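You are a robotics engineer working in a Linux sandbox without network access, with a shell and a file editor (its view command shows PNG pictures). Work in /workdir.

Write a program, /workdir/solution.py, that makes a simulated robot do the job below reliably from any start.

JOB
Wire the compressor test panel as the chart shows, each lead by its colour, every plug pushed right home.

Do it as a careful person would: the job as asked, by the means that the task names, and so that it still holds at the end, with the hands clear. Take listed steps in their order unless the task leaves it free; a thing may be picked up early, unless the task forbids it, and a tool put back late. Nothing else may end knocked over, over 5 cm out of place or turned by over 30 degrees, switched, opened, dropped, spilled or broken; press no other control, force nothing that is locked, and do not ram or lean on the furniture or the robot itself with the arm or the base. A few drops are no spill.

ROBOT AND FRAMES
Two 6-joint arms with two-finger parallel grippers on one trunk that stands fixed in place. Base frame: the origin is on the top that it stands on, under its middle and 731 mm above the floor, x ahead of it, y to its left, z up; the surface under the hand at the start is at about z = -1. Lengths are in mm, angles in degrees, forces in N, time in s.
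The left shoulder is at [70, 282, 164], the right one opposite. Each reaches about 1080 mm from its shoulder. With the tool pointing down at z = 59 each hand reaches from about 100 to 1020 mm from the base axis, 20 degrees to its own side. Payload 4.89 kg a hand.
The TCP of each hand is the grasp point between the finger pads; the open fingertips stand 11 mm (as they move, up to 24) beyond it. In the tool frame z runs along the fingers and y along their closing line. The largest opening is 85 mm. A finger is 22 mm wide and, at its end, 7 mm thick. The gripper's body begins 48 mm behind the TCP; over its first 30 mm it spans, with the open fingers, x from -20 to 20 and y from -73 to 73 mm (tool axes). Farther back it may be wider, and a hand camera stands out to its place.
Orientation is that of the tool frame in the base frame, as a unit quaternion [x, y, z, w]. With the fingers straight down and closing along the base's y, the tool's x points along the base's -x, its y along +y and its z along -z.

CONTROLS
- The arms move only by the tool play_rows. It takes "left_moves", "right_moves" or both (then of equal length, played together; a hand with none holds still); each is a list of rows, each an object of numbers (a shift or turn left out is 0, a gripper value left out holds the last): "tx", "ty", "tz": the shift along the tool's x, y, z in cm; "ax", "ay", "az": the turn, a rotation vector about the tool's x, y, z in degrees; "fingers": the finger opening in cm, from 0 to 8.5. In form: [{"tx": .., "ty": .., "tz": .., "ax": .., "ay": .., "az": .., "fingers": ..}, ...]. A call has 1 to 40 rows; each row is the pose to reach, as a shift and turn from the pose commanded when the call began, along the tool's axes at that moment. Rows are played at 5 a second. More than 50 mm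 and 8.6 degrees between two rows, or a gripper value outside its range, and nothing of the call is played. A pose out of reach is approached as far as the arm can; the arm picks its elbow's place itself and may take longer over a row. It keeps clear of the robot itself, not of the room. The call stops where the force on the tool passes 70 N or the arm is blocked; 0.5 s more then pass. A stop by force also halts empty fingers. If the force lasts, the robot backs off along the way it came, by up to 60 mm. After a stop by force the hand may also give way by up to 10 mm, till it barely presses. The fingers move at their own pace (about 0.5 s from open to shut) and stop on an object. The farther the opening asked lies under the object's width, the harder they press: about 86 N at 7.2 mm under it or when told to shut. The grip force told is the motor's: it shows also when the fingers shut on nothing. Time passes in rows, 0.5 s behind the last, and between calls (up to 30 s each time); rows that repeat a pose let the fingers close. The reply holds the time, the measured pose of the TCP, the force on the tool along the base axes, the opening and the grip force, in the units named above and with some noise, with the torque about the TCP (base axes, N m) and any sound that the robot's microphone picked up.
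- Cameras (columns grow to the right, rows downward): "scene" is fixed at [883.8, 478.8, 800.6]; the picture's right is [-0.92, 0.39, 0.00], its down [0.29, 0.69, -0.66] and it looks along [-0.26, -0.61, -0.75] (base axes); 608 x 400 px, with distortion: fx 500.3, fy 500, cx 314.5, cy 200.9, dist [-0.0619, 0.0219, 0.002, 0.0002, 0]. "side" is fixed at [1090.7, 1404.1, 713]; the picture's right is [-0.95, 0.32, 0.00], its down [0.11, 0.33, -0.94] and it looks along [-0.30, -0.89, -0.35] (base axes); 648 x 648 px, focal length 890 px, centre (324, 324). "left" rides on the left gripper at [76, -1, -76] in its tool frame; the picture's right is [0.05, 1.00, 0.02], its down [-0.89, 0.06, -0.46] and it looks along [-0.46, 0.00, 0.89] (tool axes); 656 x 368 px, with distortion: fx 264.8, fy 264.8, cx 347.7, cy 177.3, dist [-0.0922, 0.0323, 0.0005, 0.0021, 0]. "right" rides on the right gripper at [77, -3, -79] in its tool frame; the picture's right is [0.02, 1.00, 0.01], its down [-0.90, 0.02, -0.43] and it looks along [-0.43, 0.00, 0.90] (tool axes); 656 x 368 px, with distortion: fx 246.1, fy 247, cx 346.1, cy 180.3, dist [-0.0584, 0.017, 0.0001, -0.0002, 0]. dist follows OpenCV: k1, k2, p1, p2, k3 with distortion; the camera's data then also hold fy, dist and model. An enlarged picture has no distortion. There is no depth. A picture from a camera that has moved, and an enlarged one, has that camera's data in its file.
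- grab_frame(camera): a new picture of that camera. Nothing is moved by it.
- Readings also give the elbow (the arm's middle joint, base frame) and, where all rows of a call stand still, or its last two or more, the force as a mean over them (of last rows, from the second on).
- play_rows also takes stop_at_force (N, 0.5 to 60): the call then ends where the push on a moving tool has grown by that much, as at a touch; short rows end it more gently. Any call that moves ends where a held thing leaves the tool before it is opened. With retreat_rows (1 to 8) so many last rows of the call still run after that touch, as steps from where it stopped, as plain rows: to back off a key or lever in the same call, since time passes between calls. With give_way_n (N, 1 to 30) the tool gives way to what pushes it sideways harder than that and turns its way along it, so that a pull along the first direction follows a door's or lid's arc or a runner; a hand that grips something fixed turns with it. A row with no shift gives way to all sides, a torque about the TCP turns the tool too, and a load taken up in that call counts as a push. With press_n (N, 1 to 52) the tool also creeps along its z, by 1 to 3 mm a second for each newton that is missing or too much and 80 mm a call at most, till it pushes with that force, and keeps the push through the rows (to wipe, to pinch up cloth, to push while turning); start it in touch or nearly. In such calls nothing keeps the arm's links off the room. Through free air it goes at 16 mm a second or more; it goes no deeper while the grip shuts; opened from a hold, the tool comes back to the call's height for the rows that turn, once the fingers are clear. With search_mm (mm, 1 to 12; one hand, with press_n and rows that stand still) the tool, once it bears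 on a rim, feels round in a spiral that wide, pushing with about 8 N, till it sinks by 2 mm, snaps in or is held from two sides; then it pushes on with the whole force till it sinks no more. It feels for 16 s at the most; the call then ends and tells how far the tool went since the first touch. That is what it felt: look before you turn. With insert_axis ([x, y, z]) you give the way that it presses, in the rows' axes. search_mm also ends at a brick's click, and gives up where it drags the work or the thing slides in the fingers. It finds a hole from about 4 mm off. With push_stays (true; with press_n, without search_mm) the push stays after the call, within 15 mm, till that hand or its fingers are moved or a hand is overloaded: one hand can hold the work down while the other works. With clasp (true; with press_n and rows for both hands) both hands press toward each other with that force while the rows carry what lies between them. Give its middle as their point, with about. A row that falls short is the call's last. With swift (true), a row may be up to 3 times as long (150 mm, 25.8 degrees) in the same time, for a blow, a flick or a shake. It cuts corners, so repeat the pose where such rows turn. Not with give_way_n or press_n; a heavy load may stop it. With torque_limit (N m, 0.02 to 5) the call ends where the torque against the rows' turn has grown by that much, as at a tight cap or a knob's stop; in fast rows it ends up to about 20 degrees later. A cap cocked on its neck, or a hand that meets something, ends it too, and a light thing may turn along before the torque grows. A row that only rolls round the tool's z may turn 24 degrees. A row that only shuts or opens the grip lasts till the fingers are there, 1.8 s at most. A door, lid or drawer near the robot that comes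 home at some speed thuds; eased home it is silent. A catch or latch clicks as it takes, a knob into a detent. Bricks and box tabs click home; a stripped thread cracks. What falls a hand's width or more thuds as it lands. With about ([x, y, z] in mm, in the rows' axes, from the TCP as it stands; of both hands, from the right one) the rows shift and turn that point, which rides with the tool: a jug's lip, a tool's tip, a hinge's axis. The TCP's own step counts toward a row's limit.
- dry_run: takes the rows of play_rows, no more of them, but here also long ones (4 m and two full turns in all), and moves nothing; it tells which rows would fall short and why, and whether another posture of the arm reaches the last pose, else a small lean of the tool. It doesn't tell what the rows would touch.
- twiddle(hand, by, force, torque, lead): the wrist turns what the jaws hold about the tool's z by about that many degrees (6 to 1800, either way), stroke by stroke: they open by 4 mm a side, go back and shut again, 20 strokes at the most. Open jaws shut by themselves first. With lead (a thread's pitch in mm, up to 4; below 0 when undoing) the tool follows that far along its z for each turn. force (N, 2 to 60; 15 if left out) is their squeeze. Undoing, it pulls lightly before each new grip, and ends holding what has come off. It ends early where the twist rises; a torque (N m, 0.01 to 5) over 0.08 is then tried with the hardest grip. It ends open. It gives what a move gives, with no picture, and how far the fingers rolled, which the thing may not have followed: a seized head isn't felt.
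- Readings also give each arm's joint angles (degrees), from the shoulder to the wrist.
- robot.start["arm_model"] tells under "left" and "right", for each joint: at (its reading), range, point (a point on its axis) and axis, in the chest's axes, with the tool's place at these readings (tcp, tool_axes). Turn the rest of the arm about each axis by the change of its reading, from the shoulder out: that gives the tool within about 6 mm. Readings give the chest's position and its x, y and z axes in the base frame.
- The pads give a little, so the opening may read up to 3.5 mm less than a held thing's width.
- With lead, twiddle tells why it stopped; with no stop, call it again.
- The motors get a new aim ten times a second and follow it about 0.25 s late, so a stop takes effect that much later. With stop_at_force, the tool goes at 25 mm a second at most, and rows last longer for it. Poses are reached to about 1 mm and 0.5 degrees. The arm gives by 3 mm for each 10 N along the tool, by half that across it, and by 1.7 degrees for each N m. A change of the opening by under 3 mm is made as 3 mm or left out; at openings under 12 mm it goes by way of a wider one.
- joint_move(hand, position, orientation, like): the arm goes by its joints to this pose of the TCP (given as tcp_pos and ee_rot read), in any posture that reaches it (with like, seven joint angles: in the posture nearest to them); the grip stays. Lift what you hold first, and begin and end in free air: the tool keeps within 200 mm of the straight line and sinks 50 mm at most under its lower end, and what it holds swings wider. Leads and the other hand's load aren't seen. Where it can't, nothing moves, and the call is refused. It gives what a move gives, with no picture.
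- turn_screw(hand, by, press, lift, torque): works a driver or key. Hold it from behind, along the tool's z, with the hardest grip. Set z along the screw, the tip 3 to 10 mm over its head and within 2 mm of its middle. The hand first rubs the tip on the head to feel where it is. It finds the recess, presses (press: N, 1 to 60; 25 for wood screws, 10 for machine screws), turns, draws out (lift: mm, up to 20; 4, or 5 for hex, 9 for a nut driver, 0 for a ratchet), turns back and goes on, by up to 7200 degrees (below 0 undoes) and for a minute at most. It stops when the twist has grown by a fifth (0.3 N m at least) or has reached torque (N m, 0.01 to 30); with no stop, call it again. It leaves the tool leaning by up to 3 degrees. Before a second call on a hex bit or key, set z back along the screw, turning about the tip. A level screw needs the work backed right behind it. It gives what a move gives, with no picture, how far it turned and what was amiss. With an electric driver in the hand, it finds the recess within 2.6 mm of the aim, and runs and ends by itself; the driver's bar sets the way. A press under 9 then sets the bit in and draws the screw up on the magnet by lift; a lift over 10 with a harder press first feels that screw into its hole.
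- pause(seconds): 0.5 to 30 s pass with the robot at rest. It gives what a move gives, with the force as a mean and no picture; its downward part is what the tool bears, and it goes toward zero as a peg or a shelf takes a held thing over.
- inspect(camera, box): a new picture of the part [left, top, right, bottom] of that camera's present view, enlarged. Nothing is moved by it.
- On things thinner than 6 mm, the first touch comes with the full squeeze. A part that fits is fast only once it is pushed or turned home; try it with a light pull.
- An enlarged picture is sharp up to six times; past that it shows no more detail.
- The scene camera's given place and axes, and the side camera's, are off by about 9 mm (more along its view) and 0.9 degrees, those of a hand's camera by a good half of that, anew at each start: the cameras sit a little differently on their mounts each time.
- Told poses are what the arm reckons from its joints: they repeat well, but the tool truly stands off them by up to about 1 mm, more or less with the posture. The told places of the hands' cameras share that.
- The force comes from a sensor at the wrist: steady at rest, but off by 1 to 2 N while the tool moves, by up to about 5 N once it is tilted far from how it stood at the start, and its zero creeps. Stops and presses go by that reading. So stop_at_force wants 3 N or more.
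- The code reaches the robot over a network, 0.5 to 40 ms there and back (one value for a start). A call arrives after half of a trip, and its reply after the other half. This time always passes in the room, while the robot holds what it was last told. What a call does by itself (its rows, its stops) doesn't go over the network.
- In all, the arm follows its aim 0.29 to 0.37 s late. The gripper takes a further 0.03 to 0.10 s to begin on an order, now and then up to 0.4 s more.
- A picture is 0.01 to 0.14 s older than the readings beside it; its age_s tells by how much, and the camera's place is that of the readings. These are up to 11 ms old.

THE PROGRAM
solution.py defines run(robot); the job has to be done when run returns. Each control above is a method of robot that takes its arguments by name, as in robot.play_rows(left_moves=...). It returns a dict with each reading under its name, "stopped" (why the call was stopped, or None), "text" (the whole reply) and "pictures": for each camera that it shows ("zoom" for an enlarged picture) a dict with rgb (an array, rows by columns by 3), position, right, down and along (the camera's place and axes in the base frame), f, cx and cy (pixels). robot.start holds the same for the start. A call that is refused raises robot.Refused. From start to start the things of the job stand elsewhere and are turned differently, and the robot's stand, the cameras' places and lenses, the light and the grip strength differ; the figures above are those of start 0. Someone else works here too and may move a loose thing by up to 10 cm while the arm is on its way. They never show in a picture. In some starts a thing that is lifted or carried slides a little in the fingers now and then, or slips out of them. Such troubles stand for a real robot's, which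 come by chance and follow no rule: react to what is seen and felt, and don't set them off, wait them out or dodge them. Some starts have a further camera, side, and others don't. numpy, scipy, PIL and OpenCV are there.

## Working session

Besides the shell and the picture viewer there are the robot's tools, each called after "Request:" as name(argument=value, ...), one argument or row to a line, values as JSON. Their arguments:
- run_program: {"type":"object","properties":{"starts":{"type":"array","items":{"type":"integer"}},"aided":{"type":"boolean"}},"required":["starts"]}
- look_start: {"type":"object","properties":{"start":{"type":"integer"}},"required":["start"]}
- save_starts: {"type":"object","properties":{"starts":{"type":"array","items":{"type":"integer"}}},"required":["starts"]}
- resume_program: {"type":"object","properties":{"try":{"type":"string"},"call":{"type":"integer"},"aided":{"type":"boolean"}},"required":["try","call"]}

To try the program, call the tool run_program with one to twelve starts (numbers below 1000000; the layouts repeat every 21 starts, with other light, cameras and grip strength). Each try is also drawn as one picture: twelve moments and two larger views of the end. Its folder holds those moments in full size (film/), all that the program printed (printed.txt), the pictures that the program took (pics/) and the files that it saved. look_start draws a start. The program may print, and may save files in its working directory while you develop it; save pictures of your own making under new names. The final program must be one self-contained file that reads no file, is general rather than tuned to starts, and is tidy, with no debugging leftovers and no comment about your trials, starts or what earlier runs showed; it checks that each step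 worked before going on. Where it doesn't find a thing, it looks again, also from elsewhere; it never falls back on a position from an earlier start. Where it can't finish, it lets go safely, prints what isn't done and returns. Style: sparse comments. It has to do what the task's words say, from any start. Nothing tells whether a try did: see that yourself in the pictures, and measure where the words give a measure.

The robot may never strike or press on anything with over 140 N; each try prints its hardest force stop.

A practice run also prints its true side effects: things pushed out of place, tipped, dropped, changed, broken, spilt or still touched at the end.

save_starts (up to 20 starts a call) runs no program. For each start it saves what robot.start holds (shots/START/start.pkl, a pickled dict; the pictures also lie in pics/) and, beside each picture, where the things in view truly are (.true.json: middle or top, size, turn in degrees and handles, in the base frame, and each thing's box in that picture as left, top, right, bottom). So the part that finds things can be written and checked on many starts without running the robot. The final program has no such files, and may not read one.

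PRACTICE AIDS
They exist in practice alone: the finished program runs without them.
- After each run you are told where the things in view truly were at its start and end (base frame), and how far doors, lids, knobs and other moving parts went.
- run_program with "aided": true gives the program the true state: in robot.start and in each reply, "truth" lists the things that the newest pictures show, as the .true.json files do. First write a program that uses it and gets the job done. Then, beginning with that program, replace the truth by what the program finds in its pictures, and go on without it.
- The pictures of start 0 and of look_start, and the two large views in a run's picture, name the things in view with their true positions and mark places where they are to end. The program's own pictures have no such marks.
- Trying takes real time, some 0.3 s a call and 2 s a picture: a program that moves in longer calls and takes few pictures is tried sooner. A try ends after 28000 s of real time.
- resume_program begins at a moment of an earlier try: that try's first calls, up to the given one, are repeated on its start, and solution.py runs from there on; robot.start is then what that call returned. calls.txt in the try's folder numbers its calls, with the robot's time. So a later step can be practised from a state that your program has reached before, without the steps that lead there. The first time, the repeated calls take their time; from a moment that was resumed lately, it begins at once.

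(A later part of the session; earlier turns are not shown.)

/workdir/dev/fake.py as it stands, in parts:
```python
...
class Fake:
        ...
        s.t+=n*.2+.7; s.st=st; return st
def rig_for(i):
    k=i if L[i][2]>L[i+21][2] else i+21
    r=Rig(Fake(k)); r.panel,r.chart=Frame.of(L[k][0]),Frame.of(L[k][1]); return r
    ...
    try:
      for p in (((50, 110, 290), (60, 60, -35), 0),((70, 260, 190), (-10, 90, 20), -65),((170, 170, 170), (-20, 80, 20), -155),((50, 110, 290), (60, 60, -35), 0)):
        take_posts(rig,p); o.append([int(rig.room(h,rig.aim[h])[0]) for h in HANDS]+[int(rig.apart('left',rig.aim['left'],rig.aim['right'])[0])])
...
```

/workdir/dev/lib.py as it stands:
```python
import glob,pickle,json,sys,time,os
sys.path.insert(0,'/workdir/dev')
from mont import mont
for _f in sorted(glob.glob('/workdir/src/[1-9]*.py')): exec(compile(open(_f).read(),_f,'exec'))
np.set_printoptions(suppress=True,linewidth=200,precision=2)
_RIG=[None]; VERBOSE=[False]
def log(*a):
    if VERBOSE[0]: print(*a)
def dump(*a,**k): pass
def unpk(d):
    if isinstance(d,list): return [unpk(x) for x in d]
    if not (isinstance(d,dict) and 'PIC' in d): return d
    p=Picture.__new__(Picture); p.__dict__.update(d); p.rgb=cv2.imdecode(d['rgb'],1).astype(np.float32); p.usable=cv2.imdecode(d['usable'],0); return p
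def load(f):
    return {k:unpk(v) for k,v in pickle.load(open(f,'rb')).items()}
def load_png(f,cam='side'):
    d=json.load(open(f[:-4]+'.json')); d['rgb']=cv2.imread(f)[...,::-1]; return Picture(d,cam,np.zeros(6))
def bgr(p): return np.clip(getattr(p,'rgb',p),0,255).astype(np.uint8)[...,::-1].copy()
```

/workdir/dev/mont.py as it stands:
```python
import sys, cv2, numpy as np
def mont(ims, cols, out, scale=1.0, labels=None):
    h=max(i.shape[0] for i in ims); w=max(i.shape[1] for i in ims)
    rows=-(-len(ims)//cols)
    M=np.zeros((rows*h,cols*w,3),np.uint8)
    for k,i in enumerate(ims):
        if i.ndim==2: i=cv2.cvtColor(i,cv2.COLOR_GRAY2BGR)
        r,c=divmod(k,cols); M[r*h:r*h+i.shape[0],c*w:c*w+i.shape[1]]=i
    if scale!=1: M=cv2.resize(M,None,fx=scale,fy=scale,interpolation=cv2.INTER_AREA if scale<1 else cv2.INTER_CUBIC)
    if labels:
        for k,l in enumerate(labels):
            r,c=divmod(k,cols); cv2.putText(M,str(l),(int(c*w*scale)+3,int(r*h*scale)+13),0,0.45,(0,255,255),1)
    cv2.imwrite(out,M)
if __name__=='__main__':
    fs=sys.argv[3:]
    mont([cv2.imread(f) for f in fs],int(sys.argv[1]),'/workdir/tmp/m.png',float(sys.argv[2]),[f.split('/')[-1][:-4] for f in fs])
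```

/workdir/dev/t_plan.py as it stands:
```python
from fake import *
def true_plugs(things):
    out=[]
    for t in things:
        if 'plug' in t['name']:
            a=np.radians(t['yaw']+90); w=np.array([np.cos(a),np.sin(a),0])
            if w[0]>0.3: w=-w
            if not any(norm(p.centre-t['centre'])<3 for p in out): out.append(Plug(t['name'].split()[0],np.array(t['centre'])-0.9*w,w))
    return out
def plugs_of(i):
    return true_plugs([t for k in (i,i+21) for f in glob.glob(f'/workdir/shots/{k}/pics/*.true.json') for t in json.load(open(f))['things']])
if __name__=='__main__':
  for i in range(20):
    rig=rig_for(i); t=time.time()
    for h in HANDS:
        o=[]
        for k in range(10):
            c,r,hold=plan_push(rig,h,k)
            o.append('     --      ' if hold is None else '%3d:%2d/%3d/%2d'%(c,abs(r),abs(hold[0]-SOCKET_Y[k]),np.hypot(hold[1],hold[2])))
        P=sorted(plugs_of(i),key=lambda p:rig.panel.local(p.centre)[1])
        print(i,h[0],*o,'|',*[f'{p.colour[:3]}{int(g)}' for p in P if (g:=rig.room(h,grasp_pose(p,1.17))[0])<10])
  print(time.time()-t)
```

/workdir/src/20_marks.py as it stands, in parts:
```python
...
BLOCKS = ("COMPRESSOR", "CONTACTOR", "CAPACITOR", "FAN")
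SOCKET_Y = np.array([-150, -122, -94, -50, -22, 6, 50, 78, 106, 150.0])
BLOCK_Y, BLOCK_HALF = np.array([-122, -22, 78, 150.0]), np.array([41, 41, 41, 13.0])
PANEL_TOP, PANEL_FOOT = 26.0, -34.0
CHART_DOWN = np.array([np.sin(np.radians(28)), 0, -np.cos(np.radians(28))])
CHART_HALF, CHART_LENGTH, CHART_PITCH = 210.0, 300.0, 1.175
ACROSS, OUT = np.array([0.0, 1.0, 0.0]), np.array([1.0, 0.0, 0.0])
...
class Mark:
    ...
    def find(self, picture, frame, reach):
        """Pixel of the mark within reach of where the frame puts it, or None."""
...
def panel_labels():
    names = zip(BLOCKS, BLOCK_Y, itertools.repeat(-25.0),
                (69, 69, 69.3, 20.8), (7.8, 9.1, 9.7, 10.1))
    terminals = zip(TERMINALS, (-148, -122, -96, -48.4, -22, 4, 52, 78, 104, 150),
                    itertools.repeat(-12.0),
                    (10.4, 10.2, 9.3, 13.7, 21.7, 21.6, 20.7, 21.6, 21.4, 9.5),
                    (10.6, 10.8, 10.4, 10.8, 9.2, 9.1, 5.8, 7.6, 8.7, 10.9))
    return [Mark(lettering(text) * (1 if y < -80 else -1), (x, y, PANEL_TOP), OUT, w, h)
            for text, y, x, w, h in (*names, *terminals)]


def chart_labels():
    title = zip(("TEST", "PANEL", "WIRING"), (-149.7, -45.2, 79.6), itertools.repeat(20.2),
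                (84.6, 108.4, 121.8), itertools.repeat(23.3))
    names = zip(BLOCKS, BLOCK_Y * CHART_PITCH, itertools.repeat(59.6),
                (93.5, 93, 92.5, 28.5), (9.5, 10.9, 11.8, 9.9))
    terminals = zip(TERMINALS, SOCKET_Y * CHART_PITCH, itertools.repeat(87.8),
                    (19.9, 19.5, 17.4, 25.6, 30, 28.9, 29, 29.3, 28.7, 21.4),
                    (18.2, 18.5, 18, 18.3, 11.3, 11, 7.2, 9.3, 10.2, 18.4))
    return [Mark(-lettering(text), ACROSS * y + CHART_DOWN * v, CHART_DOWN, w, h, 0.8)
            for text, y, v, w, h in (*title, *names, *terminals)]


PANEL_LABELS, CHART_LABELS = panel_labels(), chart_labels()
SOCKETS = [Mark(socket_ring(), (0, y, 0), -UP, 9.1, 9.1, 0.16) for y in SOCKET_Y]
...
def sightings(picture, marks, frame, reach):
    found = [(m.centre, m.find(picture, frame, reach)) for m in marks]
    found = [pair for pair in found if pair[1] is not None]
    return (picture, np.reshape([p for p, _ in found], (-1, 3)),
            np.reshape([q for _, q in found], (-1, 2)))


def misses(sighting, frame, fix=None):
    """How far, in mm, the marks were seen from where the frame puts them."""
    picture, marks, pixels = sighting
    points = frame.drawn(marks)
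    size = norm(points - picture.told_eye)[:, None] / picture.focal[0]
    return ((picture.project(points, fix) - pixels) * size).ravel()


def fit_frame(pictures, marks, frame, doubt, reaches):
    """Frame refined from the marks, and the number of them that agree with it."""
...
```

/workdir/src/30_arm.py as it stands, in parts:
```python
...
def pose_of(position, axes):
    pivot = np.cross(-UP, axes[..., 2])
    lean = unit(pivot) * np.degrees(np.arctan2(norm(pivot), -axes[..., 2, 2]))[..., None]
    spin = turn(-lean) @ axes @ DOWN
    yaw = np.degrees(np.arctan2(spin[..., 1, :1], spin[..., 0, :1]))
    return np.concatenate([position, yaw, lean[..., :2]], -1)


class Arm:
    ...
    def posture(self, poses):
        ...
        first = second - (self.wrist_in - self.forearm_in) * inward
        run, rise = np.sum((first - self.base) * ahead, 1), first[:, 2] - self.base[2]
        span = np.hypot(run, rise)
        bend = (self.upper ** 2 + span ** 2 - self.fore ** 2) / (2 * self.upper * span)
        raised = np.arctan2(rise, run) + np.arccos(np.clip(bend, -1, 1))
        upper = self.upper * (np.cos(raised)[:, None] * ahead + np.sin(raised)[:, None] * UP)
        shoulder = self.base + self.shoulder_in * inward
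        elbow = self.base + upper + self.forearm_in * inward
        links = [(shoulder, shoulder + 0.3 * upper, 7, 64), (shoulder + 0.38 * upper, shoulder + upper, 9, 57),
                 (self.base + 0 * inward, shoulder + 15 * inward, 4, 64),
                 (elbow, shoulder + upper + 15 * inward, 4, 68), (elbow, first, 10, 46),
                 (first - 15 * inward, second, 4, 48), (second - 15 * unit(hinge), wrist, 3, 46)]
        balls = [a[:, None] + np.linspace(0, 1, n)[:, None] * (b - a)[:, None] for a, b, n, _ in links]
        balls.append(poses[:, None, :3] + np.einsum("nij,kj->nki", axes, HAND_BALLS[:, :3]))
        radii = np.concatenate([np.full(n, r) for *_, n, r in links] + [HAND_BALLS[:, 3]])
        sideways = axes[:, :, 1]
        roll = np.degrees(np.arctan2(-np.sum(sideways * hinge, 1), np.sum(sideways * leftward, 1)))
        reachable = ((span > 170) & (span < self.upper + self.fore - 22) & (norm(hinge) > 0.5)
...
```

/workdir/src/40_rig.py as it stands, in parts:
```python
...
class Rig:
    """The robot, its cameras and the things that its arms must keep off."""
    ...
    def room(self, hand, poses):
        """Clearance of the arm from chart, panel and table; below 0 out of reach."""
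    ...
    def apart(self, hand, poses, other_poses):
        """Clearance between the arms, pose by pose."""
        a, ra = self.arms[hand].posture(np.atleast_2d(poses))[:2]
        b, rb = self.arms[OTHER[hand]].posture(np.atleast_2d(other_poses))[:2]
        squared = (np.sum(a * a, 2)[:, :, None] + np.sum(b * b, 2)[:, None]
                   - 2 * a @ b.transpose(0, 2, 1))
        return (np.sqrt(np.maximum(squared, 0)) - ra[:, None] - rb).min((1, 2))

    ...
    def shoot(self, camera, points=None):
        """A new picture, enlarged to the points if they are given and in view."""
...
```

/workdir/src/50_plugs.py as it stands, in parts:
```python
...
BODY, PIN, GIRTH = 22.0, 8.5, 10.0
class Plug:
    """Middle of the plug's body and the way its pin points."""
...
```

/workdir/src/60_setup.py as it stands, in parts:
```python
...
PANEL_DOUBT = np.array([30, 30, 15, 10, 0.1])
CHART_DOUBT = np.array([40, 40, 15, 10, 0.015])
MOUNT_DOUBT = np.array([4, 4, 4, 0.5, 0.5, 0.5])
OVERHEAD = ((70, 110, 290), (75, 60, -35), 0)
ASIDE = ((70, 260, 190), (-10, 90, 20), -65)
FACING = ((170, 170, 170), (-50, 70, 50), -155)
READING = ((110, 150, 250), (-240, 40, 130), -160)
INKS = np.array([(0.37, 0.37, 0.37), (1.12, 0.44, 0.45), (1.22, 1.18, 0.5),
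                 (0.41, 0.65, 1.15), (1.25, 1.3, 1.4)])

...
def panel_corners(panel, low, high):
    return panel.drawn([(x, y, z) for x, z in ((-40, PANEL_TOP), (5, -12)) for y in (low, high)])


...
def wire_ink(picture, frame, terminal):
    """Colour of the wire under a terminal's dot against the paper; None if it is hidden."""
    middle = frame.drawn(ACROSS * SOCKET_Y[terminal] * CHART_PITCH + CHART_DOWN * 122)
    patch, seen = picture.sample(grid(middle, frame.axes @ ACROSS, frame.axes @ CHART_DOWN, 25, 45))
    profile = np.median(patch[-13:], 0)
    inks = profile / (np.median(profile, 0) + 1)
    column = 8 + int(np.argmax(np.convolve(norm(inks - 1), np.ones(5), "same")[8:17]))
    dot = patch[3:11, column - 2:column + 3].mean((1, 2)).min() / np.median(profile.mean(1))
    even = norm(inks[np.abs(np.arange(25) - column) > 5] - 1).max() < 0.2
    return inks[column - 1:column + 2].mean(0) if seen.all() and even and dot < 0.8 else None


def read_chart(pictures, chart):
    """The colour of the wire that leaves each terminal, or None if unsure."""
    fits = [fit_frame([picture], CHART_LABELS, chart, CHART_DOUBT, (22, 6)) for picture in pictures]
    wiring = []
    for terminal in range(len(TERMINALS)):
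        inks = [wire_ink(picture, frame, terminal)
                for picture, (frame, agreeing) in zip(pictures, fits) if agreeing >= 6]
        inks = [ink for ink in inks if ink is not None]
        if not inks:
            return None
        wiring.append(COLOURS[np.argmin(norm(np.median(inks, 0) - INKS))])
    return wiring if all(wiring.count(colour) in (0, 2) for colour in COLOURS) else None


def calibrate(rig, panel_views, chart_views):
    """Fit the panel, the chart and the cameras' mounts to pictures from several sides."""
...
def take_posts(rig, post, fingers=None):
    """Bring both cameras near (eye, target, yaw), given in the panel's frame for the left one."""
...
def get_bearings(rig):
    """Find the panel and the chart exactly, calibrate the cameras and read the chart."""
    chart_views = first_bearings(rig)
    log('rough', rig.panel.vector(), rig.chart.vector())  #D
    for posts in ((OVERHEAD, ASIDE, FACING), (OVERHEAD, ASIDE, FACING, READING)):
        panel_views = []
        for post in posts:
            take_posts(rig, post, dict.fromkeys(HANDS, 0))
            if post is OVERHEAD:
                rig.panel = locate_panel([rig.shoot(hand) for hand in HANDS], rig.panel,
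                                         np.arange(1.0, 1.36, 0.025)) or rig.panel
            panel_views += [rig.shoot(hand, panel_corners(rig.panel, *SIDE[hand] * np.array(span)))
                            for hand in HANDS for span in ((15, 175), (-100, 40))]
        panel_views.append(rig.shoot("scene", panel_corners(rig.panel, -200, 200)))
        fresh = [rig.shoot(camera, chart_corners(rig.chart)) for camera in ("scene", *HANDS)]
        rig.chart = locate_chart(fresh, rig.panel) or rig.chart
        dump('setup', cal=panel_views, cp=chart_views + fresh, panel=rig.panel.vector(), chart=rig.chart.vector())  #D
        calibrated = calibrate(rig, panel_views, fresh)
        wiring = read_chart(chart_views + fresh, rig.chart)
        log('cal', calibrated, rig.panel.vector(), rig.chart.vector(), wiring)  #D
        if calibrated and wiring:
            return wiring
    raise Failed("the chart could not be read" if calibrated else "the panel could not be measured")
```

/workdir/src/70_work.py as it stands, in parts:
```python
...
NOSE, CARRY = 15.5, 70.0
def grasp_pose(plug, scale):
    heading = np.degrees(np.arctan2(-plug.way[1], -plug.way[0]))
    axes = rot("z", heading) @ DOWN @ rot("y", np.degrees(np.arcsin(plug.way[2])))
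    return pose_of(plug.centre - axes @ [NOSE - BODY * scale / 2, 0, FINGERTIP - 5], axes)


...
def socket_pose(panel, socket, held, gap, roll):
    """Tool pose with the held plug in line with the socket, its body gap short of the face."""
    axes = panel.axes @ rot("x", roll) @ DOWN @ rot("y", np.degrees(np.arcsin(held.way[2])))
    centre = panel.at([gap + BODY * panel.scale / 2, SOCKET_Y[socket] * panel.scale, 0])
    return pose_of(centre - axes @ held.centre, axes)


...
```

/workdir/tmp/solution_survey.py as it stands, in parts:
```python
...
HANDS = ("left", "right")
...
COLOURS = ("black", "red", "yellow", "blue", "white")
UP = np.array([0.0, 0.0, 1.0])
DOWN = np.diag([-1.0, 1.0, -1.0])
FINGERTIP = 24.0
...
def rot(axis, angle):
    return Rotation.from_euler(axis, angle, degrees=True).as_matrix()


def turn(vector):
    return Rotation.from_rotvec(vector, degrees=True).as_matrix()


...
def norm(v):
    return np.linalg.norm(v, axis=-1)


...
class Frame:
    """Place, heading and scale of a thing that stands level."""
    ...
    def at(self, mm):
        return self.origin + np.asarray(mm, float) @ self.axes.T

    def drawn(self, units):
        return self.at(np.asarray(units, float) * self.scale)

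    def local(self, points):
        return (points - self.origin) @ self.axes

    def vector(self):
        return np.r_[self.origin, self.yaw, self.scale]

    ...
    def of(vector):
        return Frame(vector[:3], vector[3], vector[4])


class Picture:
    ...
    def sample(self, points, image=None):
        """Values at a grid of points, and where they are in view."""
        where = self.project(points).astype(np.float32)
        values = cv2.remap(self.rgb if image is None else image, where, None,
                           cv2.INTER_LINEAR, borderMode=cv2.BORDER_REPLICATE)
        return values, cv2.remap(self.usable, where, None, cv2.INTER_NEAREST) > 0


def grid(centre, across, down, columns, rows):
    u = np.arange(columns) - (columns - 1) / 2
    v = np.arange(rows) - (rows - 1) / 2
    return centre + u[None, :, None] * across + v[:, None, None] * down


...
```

View /workdir/tmp/m.png

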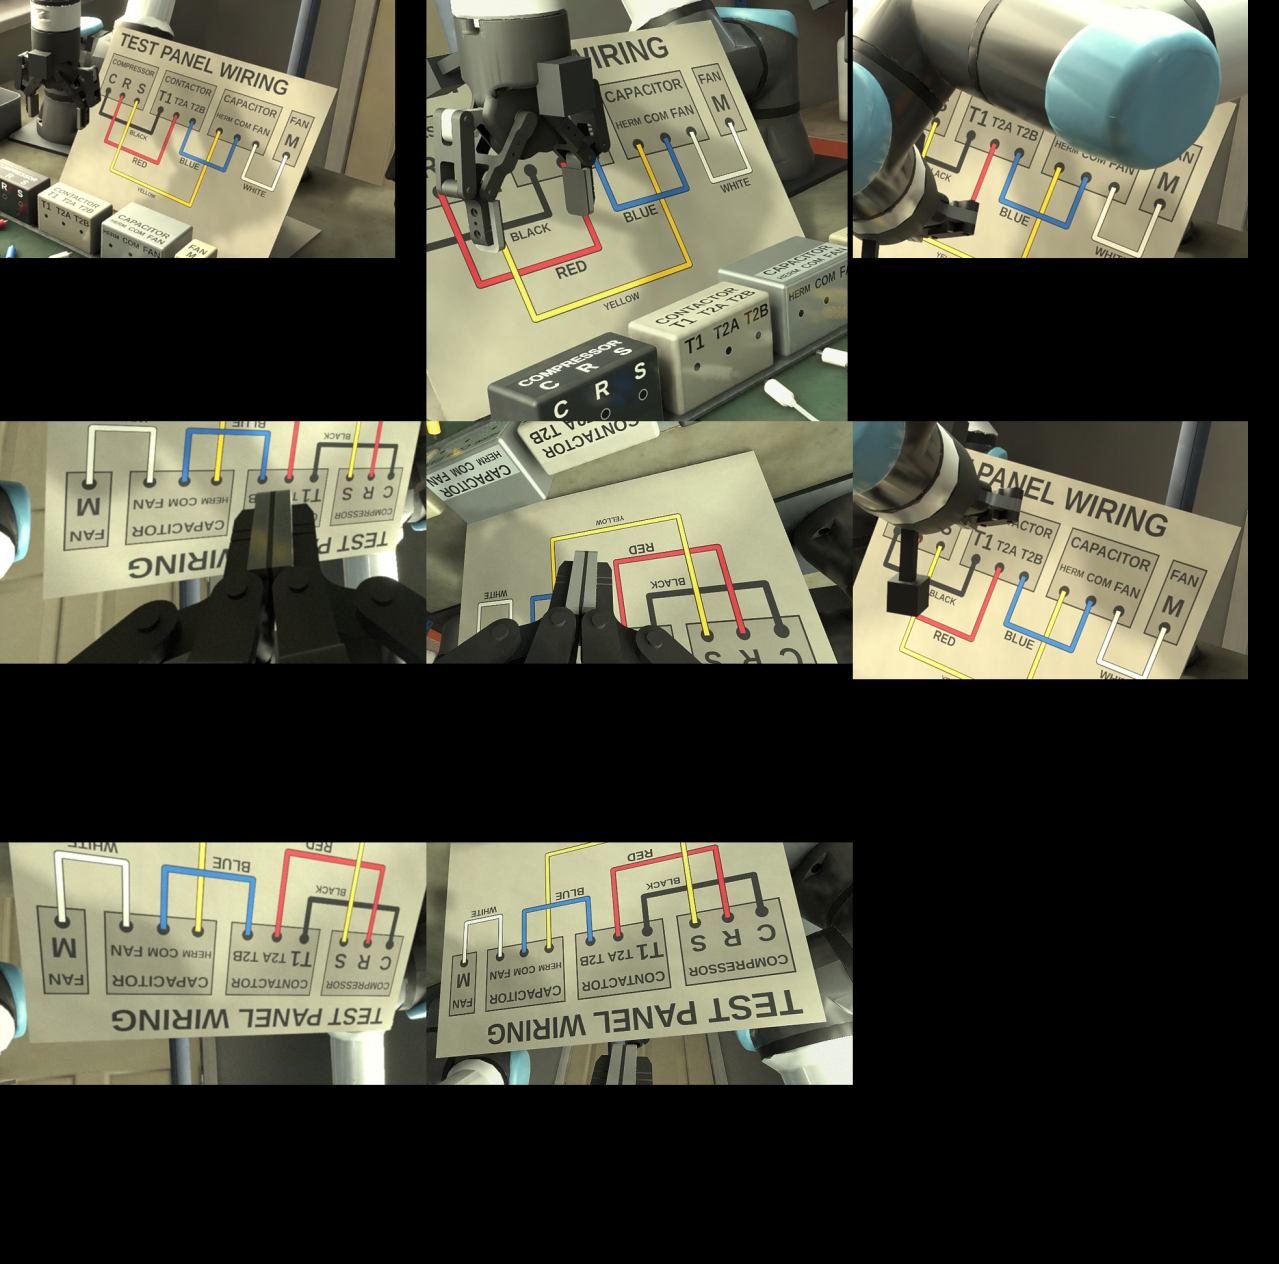

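```bash
cd /workdir && cat > /tmp/t.py <<'E'
import sys; sys.path.insert(0,'/workdir/dev')
from lib import *
D=load('/workdir/runs/010_start15/d002_setup.pkl'); chart=Frame.of(D['chart'])
for picture in D['cp'][-2:]:
    frame, agreeing = fit_frame([picture], CHART_LABELS, chart, CHART_DOUBT, (22, 6))
    middle = frame.drawn(ACROSS * SOCKET_Y[9] * CHART_PITCH + CHART_DOWN * 122)
    patch, seen = picture.sample(grid(middle, frame.axes @ ACROSS, frame.axes @ CHART_DOWN, 25, 45))
    print(np.median(patch[-13:],0).mean(1).round(), patch[:,12].mean(1).round())
# bundle over starts
class R: pass
runs=[]
for f in sorted(glob.glob('/workdir/runs/010_*/d00*_setup.pkl')):
    if 'start15/d001' in f: continue
    D=load(f); r=R(); r.panel,r.chart=Frame.of(D['panel']),Frame.of(D['chart']); r.fix={c:np.zeros(6) for c in ('scene','left','right')}
    pv,cv_=D['cal'],D['cp'][-3:]
    for p in pv+cv_: p.fix=r.fix[p.camera]
    calibrate(r,pv,cv_)
    marks=PANEL_LABELS+SOCKETS
    obs=[(p,[(i,q) for i,m in enumerate(marks) if (q:=m.find(p,r.panel,3)) is not None]) for p in pv if p.camera in HANDS]
    runs.append((r,[(p,np.array([i for i,_ in o]),np.array([q for _,q in o])) for p,o in obs if o]))
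    print(f[-30:],r.panel.vector(),sum((i>=14).sum() for _,i,_ in runs[-1][1]),sum(len(i) for _,i,_ in runs[-1][1]))
M0=np.array([m.centre for m in marks])
def res(v):
    M=M0.copy(); M[:14,:2]+=v[:28].reshape(14,2); M[:14,2]+=v[28]
    o=[v[:29]/2]
    for k,(r,obs) in enumerate(runs):
        w=v[29+17*k:29+17*k+17]; fr=Frame.of(w[:5]); fx={'left':w[5:11],'right':w[11:]}
        o+=[misses((p,M[i],q),fr,fx[p.camera])/0.3 for p,i,q in obs]+[w[5:]/np.tile(MOUNT_DOUBT,2)]
    return np.concatenate(o)
v0=np.concatenate([np.zeros(29)]+[np.r_[r.panel.vector(),r.fix['left'],r.fix['right']] for r,_ in runs])
print(np.sqrt(np.mean(res(v0)**2))*.3)
fit=least_squares(res,v0,loss='soft_l1',x_scale='jac',max_nfev=30); print(np.sqrt(np.mean(fit.fun**2))*.3)
print((M0[:14,:2]+fit.x[:28].reshape(14,2)).T, fit.x[28]); np.set_printoptions(precision=3); print(fit.x[29:].reshape(-1,17))
E
python /tmp/t.py
```

```text
[201. 201. 200. 201. 199. 201. 198. 197. 198. 159. 154. 248. 249. 248. 247. 162. 166. 183. 177. 173. 170. 170. 168. 167. 167.] [144. 143. 140. 141. 144. 101.  59.  58.  59.  56.  66. 207. 238. 235. 237. 238. 238. 238. 240. 239. 240. 239. 240. 240. 237. 239. 236. 236. 241. 241. 242. 243. 245. 245. 245. 245. 247. 248. 249.
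 249. 250. 251. 250. 251. 253.]
[178. 179. 180. 182. 181. 180. 180. 179. 179. 179. 187. 130. 116. 228. 235. 233. 222. 141. 137. 168. 163. 161. 158. 155. 152.] [132. 130. 131. 131. 134. 136.  67.  42.  53.  50.  48.  43. 192. 208. 203. 206. 211. 219. 234. 242. 239. 219. 203. 188. 172. 155. 140. 135. 138. 145. 157. 172. 179. 170. 158. 144. 131. 116. 100.
  86.  73.  70.  93. 113. 125.]
uns/010_start12/d001_setup.pkl [ 445.46 -177.26   44.4    -6.15    1.15] 10 65
uns/010_start13/d001_setup.pkl [ 422.59 -149.8    45.27   -6.51    1.11] 11 67
uns/010_start14/d001_setup.pkl [475.97  36.49  49.7   -3.92   1.19] 20 80
uns/010_start15/d002_setup.pkl [ 440.11 -180.63   47.07   -8.43    1.27] 9 66
uns/010_start18/d001_setup.pkl [273.9   -2.79  44.17  41.8    1.18] 22 82
runs/010_start8/d001_setup.pkl [337.87 -34.06  49.45  40.17   1.11] 20 74
0.2935772977346711
0.11003592114689338
[[ -24.1   -24.12  -24.17  -24.12  -11.14  -10.98  -11.13  -11.14  -11.03  -11.02  -11.11  -11.17  -11.04  -11.39]
 [-122.06  -22.15   77.74  149.76 -147.9  -121.9   -96.19  -48.48  -22.09    3.76   52.     77.78  103.67  149.8 ]] -0.21773193150600872
[[ 444.413 -176.997   44.122   -6.164    1.145    2.085   -0.252    1.948   -0.003    0.152   -0.457   -5.928    0.576    3.291   -0.094    0.256    0.013]
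 [ 421.549 -149.587   44.891   -6.521    1.114   -0.73    -2.024  -10.102    0.146   -0.326    0.265   -1.777    2.391   -2.889   -0.419    0.15    -0.189]
 [ 475.284   36.684   50.093   -3.927    1.194    2.529   -1.198  -10.85    -0.828   -0.137    0.245    0.601   -3.093    6.699   -0.322   -0.713    0.14 ]
 [ 439.047 -180.386   46.72    -8.372    1.266    5.274    0.651   -4.287   -0.699    0.339   -0.436    0.719   -4.388   -5.1      0.061    0.401   -0.319]
 [ 273.414   -3.1     44.749   41.764    1.182   -0.122   -4.322   -3.04     0.057   -0.2     -0.465    0.894    1.709    3.439   -0.37     0.641   -0.126]
 [ 337.46   -34.282   50.034   40.133    1.112    2.554   -5.136   -1.577    0.254   -0.386   -0.168   -0.802   -1.386   11.219    0.322    0.174   -0.383]]
```

```bash
cd /workdir && cat > dev/edit.py <<'E'
def sub(f,a,b):
    f='/workdir/src/'+f; s=open(f).read(); assert s.count(a)==1,(f,a,s.count(a)); open(f,'w').write(s.replace(a,b))
def between(f,a,b,new):
    f='/workdir/src/'+f; s=open(f).read(); i=s.index(a); j=s.index(b,i) if b else len(s); open(f,'w').write(s[:i]+new+s[j:])
E
cd dev && python - <<'E'
from edit import *
sub('20_marks.py','''    names = zip(BLOCKS, BLOCK_Y, itertools.repeat(-25.0),''','''    names = zip(BLOCKS, BLOCK_Y - 0.2, itertools.repeat(-24.1),''')
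sub('20_marks.py','''(-148, -122, -96, -48.4, -22, 4, 52, 78, 104, 150),
                    itertools.repeat(-12.0),''','''(-147.9, -121.9, -96.2, -48.5, -22.1, 3.8, 52, 77.8, 103.7, 149.8),
                    itertools.repeat(-11.1),''')
sub('20_marks.py','26.0, -34.0','25.8, -34.0')
between('60_setup.py','    profile = np.median(patch[-13:], 0)','def read_chart','''    profile = np.median(patch[-18:-4], 0)
    paper = np.linspace(profile[:4].mean(0), profile[-4:].mean(0), 25) + 1
    inks = profile / paper
    column = 8 + int(np.argmax(np.convolve(norm(inks - 1), np.ones(5), "same")[8:17]))
    dot = patch[3:11, column - 2:column + 3].mean((1, 2)).min() / paper.mean()
    even = norm(inks[np.abs(np.arange(25) - column) > 5] - 1).max() < 0.25
    return inks[column - 1:column + 2].mean(0) if seen.all() and even and dot < 0.8 else None


''')
sub('60_setup.py','''    for posts in ((OVERHEAD, ASIDE, FACING), (OVERHEAD, ASIDE, FACING, READING)):
        panel_views = []
        for post in posts:''','''    for _ in range(2):
        panel_views = []
        for post in (OVERHEAD, ASIDE, FACING):''')
sub('60_setup.py','''        panel_views.append(rig.shoot("scene", panel_corners(rig.panel, -200, 200)))
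''','''        take_posts(rig, READING)
        panel_views.append(rig.shoot("scene", panel_corners(rig.panel, -200, 200)))
''')
sub('60_setup.py','(-50, 70, 50), -155)','(-20, 80, 20), -155)')
sub('60_setup.py','[40, 40, 15, 10, 0.015]','[40, 40, 15, 10, 0.008]')
E
cat > /tmp/t.py <<'E'
import sys; sys.path.insert(0,'/workdir/dev')
from t_plan import *
class R: pass
L2={}
for i in range(20):
    rig=rig_for(i); T=[t for k in (i,i+21) for f in glob.glob(f'/workdir/shots/{k}/pics/*.true.json') for t in json.load(open(f))['things']]
    p=[t for t in T if 'panel' in t['name']]; pv=rig.panel.vector()
    if p:
        s=p[0]['size'][0]/365; pv=Frame(Frame(p[0]['centre'],p[0]['yaw']-90).at([32.8*s,0,5]),p[0]['yaw']-90,s).vector()
    cv=rig.chart.vector(); cv[2]=pv[2]+213
    L2[i]=[pv,cv]
for f in sorted(glob.glob('/workdir/runs/010_*/d00*_setup.pkl')):
    if 'start15/d001' in f: continue
    D=load(f); r=R(); r.panel,r.chart=Frame.of(D['panel']),Frame.of(D['chart']); r.fix={c:np.zeros(6) for c in ('scene','left','right')}
    r.chart=Frame(r.chart.origin,r.chart.yaw)
    pv,cv_=D['cal'],D['cp'][-3:]
    for p in pv+cv_: p.fix=r.fix[p.camera]
    ok=calibrate(r,pv,cv_); i=int(f.split('start')[1].split('/')[0])
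    print(i,ok,r.panel.vector(),r.chart.vector(),L2[i][1],read_chart(D['cp'],r.chart) is not None)
    L2[i]=[r.panel.vector(),r.chart.vector()]
pickle.dump(L2,open('/workdir/tmp/layouts2.pkl','wb'))
E
python /tmp/t.py; python - <<'E'
s=open('/workdir/dev/fake.py').read()
s=s[:s.index('def rig_for')]+'''L2=pickle.load(open('/workdir/tmp/layouts2.pkl','rb'))
def rig_for(i):
    r=Rig(Fake(i)); r.panel,r.chart=Frame.of(L2[i][0]),Frame.of(L2[i][1]); return r
'''
open('/workdir/dev/fake.py','w').write(s)
E
```

```text
12 True [ 444.42 -177.02   44.27   -6.18    1.14] [165.9  -83.44 258.21 -11.66   1.  ] [167.89 -73.01 257.   -12.     1.  ] True
13 True [ 421.48 -149.57   44.71   -6.47    1.11] [ 142.66 -119.47  259.77   -8.91    1.  ] [ 138.56 -120.88  258.     -6.      1.  ] False
14 True [475.15  36.69  49.86  -3.91   1.19] [189.82  49.05 264.09   2.6    1.  ] [178.28  51.23 262.     3.     1.  ] True
15 True [ 439.06 -180.35   46.84   -8.38    1.27] [163.07 -91.48 256.96 -13.27   1.01] [190.37 -72.58 260.   -15.     1.  ] True
18 True [273.43  -3.08  44.81  41.78   1.18] [ 119.73 -255.59  256.92   41.37    1.01] [ 111.04 -272.17  261.     42.      1.  ] True
8 True [337.49 -34.25  50.13  40.15   1.11] [ 152.77 -254.16  264.98   34.29    1.  ] [ 154.31 -245.7   263.     33.      1.  ] True
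```

```bash
cd /workdir && cat > /tmp/t.py <<'E'
import sys; sys.path.insert(0,'/workdir/dev')
from lib import *
class R: pass
D=load('/workdir/runs/010_start13/d001_setup.pkl'); chart=Frame.of(D['chart'])
for picture in D['cp']:
    frame, agreeing = fit_frame([picture], CHART_LABELS, chart, CHART_DOUBT, (22, 6)); print(picture.camera,frame.vector().round(1),agreeing)
    print(*[wire_ink(picture,frame,k) for k in range(10)])
D=load('/workdir/runs/010_start15/d002_setup.pkl'); r=R(); r.panel,r.chart=Frame.of(D['panel']),Frame.of(D['chart']); r.fix={c:np.zeros(6) for c in ('scene','left','right')}
pv,cv_=D['cal'],D['cp'][-3:]
for p in pv+cv_: p.fix=r.fix[p.camera]
calibrate(r,pv,cv_); print(r.fix); calibrate(r,pv,[]); print(r.fix)
seen=[sightings(p,CHART_LABELS,r.chart,12) for p in cv_[1:]]
def res(v):
    return np.concatenate([misses((p,m@rot('y',v[5]).T*[v[6],1,v[6]],q),Frame.of(v[:5])) for p,m,q in seen])
v0=np.r_[r.chart.vector(),0,1]; fit=least_squares(res,v0); np.set_printoptions(precision=3); print(fit.x,np.std(res(v0)),np.std(fit.fun))
E
python /tmp/t.py
```

```text
scene [ 153.6 -111.4  265.3   -8.     1. ] 14
[0.36 0.33 0.36] [0.87 0.47 0.5 ] [0.91 1.   0.71] [0.36 0.34 0.37] [0.93 0.45 0.49] [0.42 0.66 1.14] [1.02 1.12 0.6 ] [0.41 0.67 1.2 ] [1.13 1.33 1.43] [1.13 1.33 1.42]
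side [ 151.  -113.   263.7   -8.     1. ] 0
None None None None [0.98 0.98 1.03] None [0.42 0.77 1.43] [1.45 1.61 1.69] None None
scene [174.2 -96.7 279.   -9.9   1. ] 2
None None None None None None None None None None
left [ 144.1 -127.9  259.4   -6.4    1. ] 3
None None None None None None None [0.38 0.71 1.19] [1.04 1.17 1.22] [1.09 1.23 1.29]
right [ 151.  -113.   263.7   -8.     1. ] 0
[0.36 0.37 0.41] None None None None None None None None None
{'scene': array([ 1.22, -6.56,  5.94, -0.22, -0.29, -0.11]), 'left': array([ 5.17,  1.04, -4.15, -0.62,  0.35, -0.4 ]), 'right': array([ 0.7 , -4.39, -5.26,  0.03,  0.4 , -0.29])}
{'scene': array([-2.36, -2.02,  4.79,  0.02, -0.12, -0.29]), 'left': array([ 5.42,  0.9 , -4.37, -0.67,  0.3 , -0.41]), 'right': array([ 0.65, -4.05, -5.33,  0.1 ,  0.4 , -0.27])}
[159.813 -90.698 258.448 -13.25    1.006  -1.508   1.038] 0.7152617295220777 0.35453542780987424
```

```bash
cd /workdir/dev && python - <<'E'
from edit import *
sub('20_marks.py','np.array([np.sin(np.radians(28)), 0, -np.cos(np.radians(28))])','rot("y", -30) @ -UP')
sub('20_marks.py','210.0, 300.0, 1.175','210.0, 306.0, 1.182')
sub('20_marks.py','(-149.7, -45.2, 79.6), itertools.repeat(20.2)','(-150.6, -45.5, 80.1), itertools.repeat(21.1)')
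sub('20_marks.py','repeat(59.6)','repeat(62.2)')
sub('20_marks.py','repeat(87.8)','repeat(91.7)')
sub('60_setup.py','CHART_DOWN * 122','CHART_DOWN * 127')
between('60_setup.py','        inks = [ink for ink in inks if ink is not None]','    return wiring if','''        votes = sum(np.exp(-(norm(ink - INKS) / 0.3) ** 2) for ink in inks if ink is not None)
        if np.max(votes) < 0.1:
            return None
        wiring.append(COLOURS[np.argmax(votes)])
''')
sub('60_setup.py','''INKS = np.array([(0.37, 0.37, 0.37), (1.12, 0.44, 0.45), (1.22, 1.18, 0.5),
                 (0.41, 0.65, 1.15), (1.25, 1.3, 1.4)])''','''INKS = np.array([(0.35, 0.35, 0.37), (1.07, 0.44, 0.49), (1.15, 1.14, 0.56),
                 (0.39, 0.68, 1.2), (1.22, 1.3, 1.42)])''')
E
cat > /tmp/t.py <<'E'
import sys; sys.path.insert(0,'/workdir/dev')
from t_plan import *
class R: pass
for f in sorted(glob.glob('/workdir/runs/010_*/d00*_setup.pkl')):
    if 'start15/d001' in f: continue
    D=load(f); r=R(); r.panel,r.chart=Frame.of(D['panel']),Frame.of(D['chart']); r.fix={c:np.zeros(6) for c in ('scene','left','right','side')}
    r.chart=Frame(r.chart.origin,r.chart.yaw)
    pv,cv_=D['cal'],D['cp'][-3:]
    for p in pv+D['cp']: p.fix=r.fix[p.camera]
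    ok=calibrate(r,pv,cv_); i=int(f.split('start')[1].split('/')[0])
    print(i,ok,r.panel.vector(),r.chart.vector(),L2[i][1],read_chart(D['cp'],r.chart) is not None)
    L2[i]=[r.panel.vector(),r.chart.vector()]
pickle.dump(L2,open('/workdir/tmp/layouts2.pkl','wb'))
E
python /tmp/t.py
```

```text
12 True [ 444.45 -177.03   44.36   -6.19    1.15] [161.8  -82.49 259.58 -11.72   1.  ] [165.9  -83.44 258.21 -11.66   1.  ] True
13 True [ 421.49 -149.57   44.77   -6.48    1.11] [ 139.32 -120.4   260.94   -7.5     1.  ] [ 142.66 -119.47  259.77   -8.91    1.  ] True
14 True [475.16  36.69  49.88  -3.91   1.19] [166.5   52.81 264.04  -0.56   1.  ] [189.82  49.05 264.09   2.6    1.  ] True
15 True [ 439.06 -180.36   46.86   -8.39    1.27] [159.26 -90.62 258.11 -13.22   1.  ] [163.07 -91.48 256.96 -13.27   1.01] True
18 True [273.47  -3.03  44.92  41.78   1.18] [ 117.55 -258.1   258.57   42.1     1.  ] [ 119.73 -255.59  256.92   41.37    1.01] True
8 True [337.46 -34.28  50.06  40.15   1.11] [ 149.19 -256.59  266.24   34.26    1.  ] [ 152.77 -254.16  264.98   34.29    1.  ] True
```

```bash
cd /workdir/dev && python - <<'E'
from edit import *
sub('30_arm.py','0.3 * upper, 7, 64)','0.3 * upper, 7, 61)')
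sub('30_arm.py','15 * inward, 4, 64)','15 * inward, 4, 62)')
E
cat > /tmp/t.py <<'E'
import sys; sys.path.insert(0,'/workdir/dev')
from t_plan import *
def hp(panel,spot,roll,pitch,yaw):
    axes = panel.axes @ turn([roll, pitch, 0]) @ rot("z", yaw) @ DOWN
    corner = 11 * abs(axes[2, 0]) + 7 * abs(axes[2, 1])
    return pose_of(panel.drawn(spot) + corner * UP - FINGERTIP * axes[:, 2], axes)
for i in (12,13,15,18):
    rig=rig_for(i); panel=rig.panel
    held = Plug(None, np.array([NOSE - BODY * panel.scale / 2, 0, FINGERTIP - 5]), OUT)
    print('layout',i)
    for h in HANDS:
        print(h,'push room',[[int(rig.room(h,[socket_pose(panel,k,held,g,-r) for g in (-3,25,50)]).min()) for r in (-20,0,20,30,40,50)] for k in range(3)])
    for spot in ((-18,-150,25.8),(-58,-170,-31),(-58,-122,-31),(-18,-94,25.8),(-18,-50,25.8)):
        H=[(r,p,y) for r in (-30,-20,-10,0,10,20,30) for p in (-50,-40,-30,-20,-10,0,10) for y in (0,45,-45,90,-90,135,-135) if np.hypot(r,p)<52]
        P=np.array([hp(panel,spot,*x) for x in H]); room=rig.room('right',P)
        o=[]
        for k in range(3):
            best=(-99,)
            for roll in (0,10,20,30,40,50):
                push=[socket_pose(panel,k,held,g,-roll) for g in (-3,25)]
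                g=np.minimum(np.minimum(room,rig.room('left',push).min()),np.minimum(*[rig.apart('right',P,q) for q in push])-5)
                j=np.argmax(np.minimum(g,12)-0.001*norm(np.array(H)[:,:2]))
                if min(g[j],12)>min(best[0],12): best=(int(g[j]),roll,H[j])
            o.append(best)
        print(' ',spot,int(room.max()),H[room.argmax()],o)
    P=sorted(plugs_of(i),key=lambda p:rig.panel.local(p.centre)[1])
    print(*[(p.colour[:3],[int(rig.room(h,grasp_pose(p,1.17))[0]) for h in HANDS]) for p in P])
E
python /tmp/t.py
```

```text
layout 12
left push room [[-500, 12, 22, 12, 2, 0], [-500, 39, 22, 12, 2, 0], [-500, 39, 22, 12, 2, 0]]
right push room [[-54, -34, -17, -11, -8, -8], [-49, -27, -10, -5, -3, -4], [-42, -20, -4, 0, 0, -1]]
  (-18, -150, 25.8) 35 (-30, -20, 90) [(-5, 50, (0, -20, 90)), (0, 50, (-10, 0, 45)), (12, 30, (-10, -20, 45))]
  (-58, -170, -31) 16 (-30, -10, 45) [(-8, 50, (-10, -10, 0)), (1, 40, (-20, -10, -45)), (2, 40, (-20, -10, 45))]
  (-58, -122, -31) 17 (-20, -10, -135) [(4, 0, (-30, -10, 45)), (-5, 50, (0, -10, 45)), (0, 50, (-10, -10, -45))]
  (-18, -94, 25.8) 50 (-30, -20, 90) [(5, 0, (-30, -30, 0)), (-8, 0, (-30, -30, 45)), (0, 50, (0, -30, 135))]
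  (-18, -50, 25.8) 56 (-30, -20, 135) [(7, 0, (-20, -30, 45)), (9, 0, (-20, -30, 0)), (0, 0, (-30, -30, 45))]
('red', [-2, -44]) ('red', [0, -43]) ('red', [-500, -45]) ('blu', [30, -23]) ('blu', [30, -19]) ('whi', [30, -14]) ('whi', [51, -17]) ('bla', [31, -6]) ('bla', [45, -8]) ('yel', [17, 16]) ('yel', [31, 7])
layout 13
left push room [[-500, 39, 23, 13, 3, 0], [-500, 39, 23, 13, 3, 0], [19, 39, 23, 13, 3, 0]]
right push room [[-49, -24, -6, -1, 1, 0], [-41, -16, 0, 4, 3, 0], [-34, -9, 5, 8, 3, 0]]
  (-18, -150, 25.8) 41 (-30, -10, -45) [(-5, 50, (0, -20, 90)), (3, 40, (0, -20, 45)), (13, 30, (0, -20, 45))]
  (-58, -170, -31) 12 (-30, -10, 45) [(-10, 30, (0, 0, -45)), (1, 40, (-20, -10, -45)), (5, 30, (-10, 0, -45))]
  (-58, -122, -31) 17 (-20, -10, 45) [(2, 0, (-30, -10, 45)), (-4, 50, (0, -10, 45)), (3, 40, (0, -10, -45))]
  (-18, -94, 25.8) 49 (-30, -10, -45) [(1, 0, (-30, -30, -45)), (-8, 0, (-30, -30, 45)), (0, 50, (10, -20, 90))]
  (-18, -50, 25.8) 57 (-30, -20, 135) [(-2, 0, (-10, -30, -45)), (4, 0, (-20, -30, 0)), (-8, 0, (-20, -30, 45))]
('red', [31, -34]) ('red', [32, -31]) ('blu', [32, -13]) ('blu', [32, -10]) ('whi', [14, 10]) ('whi', [32, 4]) ('bla', [35, 0]) ('bla', [41, 3]) ('yel', [32, 17]) ('yel', [44, 4])
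layout 15
left push room [[-500, -500, 19, 9, 1, 0], [-500, 36, 19, 9, 1, 0], [-500, 36, 19, 9, 1, 0]]
right push room [[-60, -45, -25, -19, -16, -15], [-61, -35, -17, -12, -10, -10], [-51, -26, -11, -6, -4, -6]]
  (-18, -150, 25.8) 28 (-30, -20, 90) [(-8, 50, (-10, -20, 90)), (1, 40, (-10, -20, 45)), (6, 30, (-10, -20, 90))]
  (-58, -170, -31) 9 (-30, -10, 45) [(-13, 50, (-20, 0, -45)), (-5, 50, (-30, -10, -90)), (0, 50, (-30, -10, 45))]
  (-58, -122, -31) 10 (-20, -10, 45) [(8, 0, (-30, -10, 45)), (-13, 0, (-30, -10, 0)), (0, 50, (-10, -10, -45))]
  (-18, -94, 25.8) 44 (-30, -20, 90) [(7, 0, (-30, -30, 0)), (-5, 0, (-30, -30, 45)), (0, 50, (10, -20, 0))]
  (-18, -50, 25.8) 51 (-30, -20, 90) [(7, 0, (-10, -30, -45)), (11, 0, (-20, -30, 90)), (-4, 0, (-30, -30, 45))]
('red', [-500, -59]) ('red', [-500, -60]) ('red', [11, -34]) ('blu', [36, -38]) ('blu', [26, -27]) ('whi', [12, -6]) ('bla', [24, -6]) ('whi', [24, 3]) ('bla', [35, -2]) ('yel', [1, 1]) ('yel', [24, 7])
layout 18
left push room [[42, 38, 21, 11, 2, 0], [23, 38, 21, 11, 2, 0], [21, 38, 21, 11, 2, 0]]
right push room [[1, 23, 21, 11, 2, 0], [8, 31, 21, 11, 2, 0], [16, 38, 21, 11, 2, 0]]
  (-18, -150, 25.8) 66 (-30, 0, 90) [(0, 50, (20, -20, 0)), (7, 30, (20, -20, 0)), (12, 20, (10, -10, 45))]
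  (-58, -170, -31) 11 (0, 0, -135) [(2, 40, (10, 0, 0)), (10, 30, (10, 10, 0)), (10, 30, (10, 10, 0))]
  (-58, -122, -31) 8 (10, 0, -45) [(-4, 50, (30, 0, -45)), (2, 40, (20, 0, 90)), (5, 30, (20, 0, 135))]
  (-18, -94, 25.8) 72 (-10, 0, -90) [(5, 0, (-30, -20, 45)), (-11, 50, (30, -20, -45)), (0, 50, (30, 0, 0))]
  (-18, -50, 25.8) 72 (-10, 0, -90) [(19, 0, (-10, -20, 45)), (13, 0, (-20, -20, 0)), (-4, 0, (-30, -20, 45))]
('red', [42, 4]) ('red', [38, 13]) ('blu', [9, 9]) ('blu', [27, 25]) ('whi', [27, 27]) ('whi', [51, 45]) ('bla', [27, 27]) ('bla', [59, 55]) ('yel', [39, 39]) ('yel', [62, 62])
```

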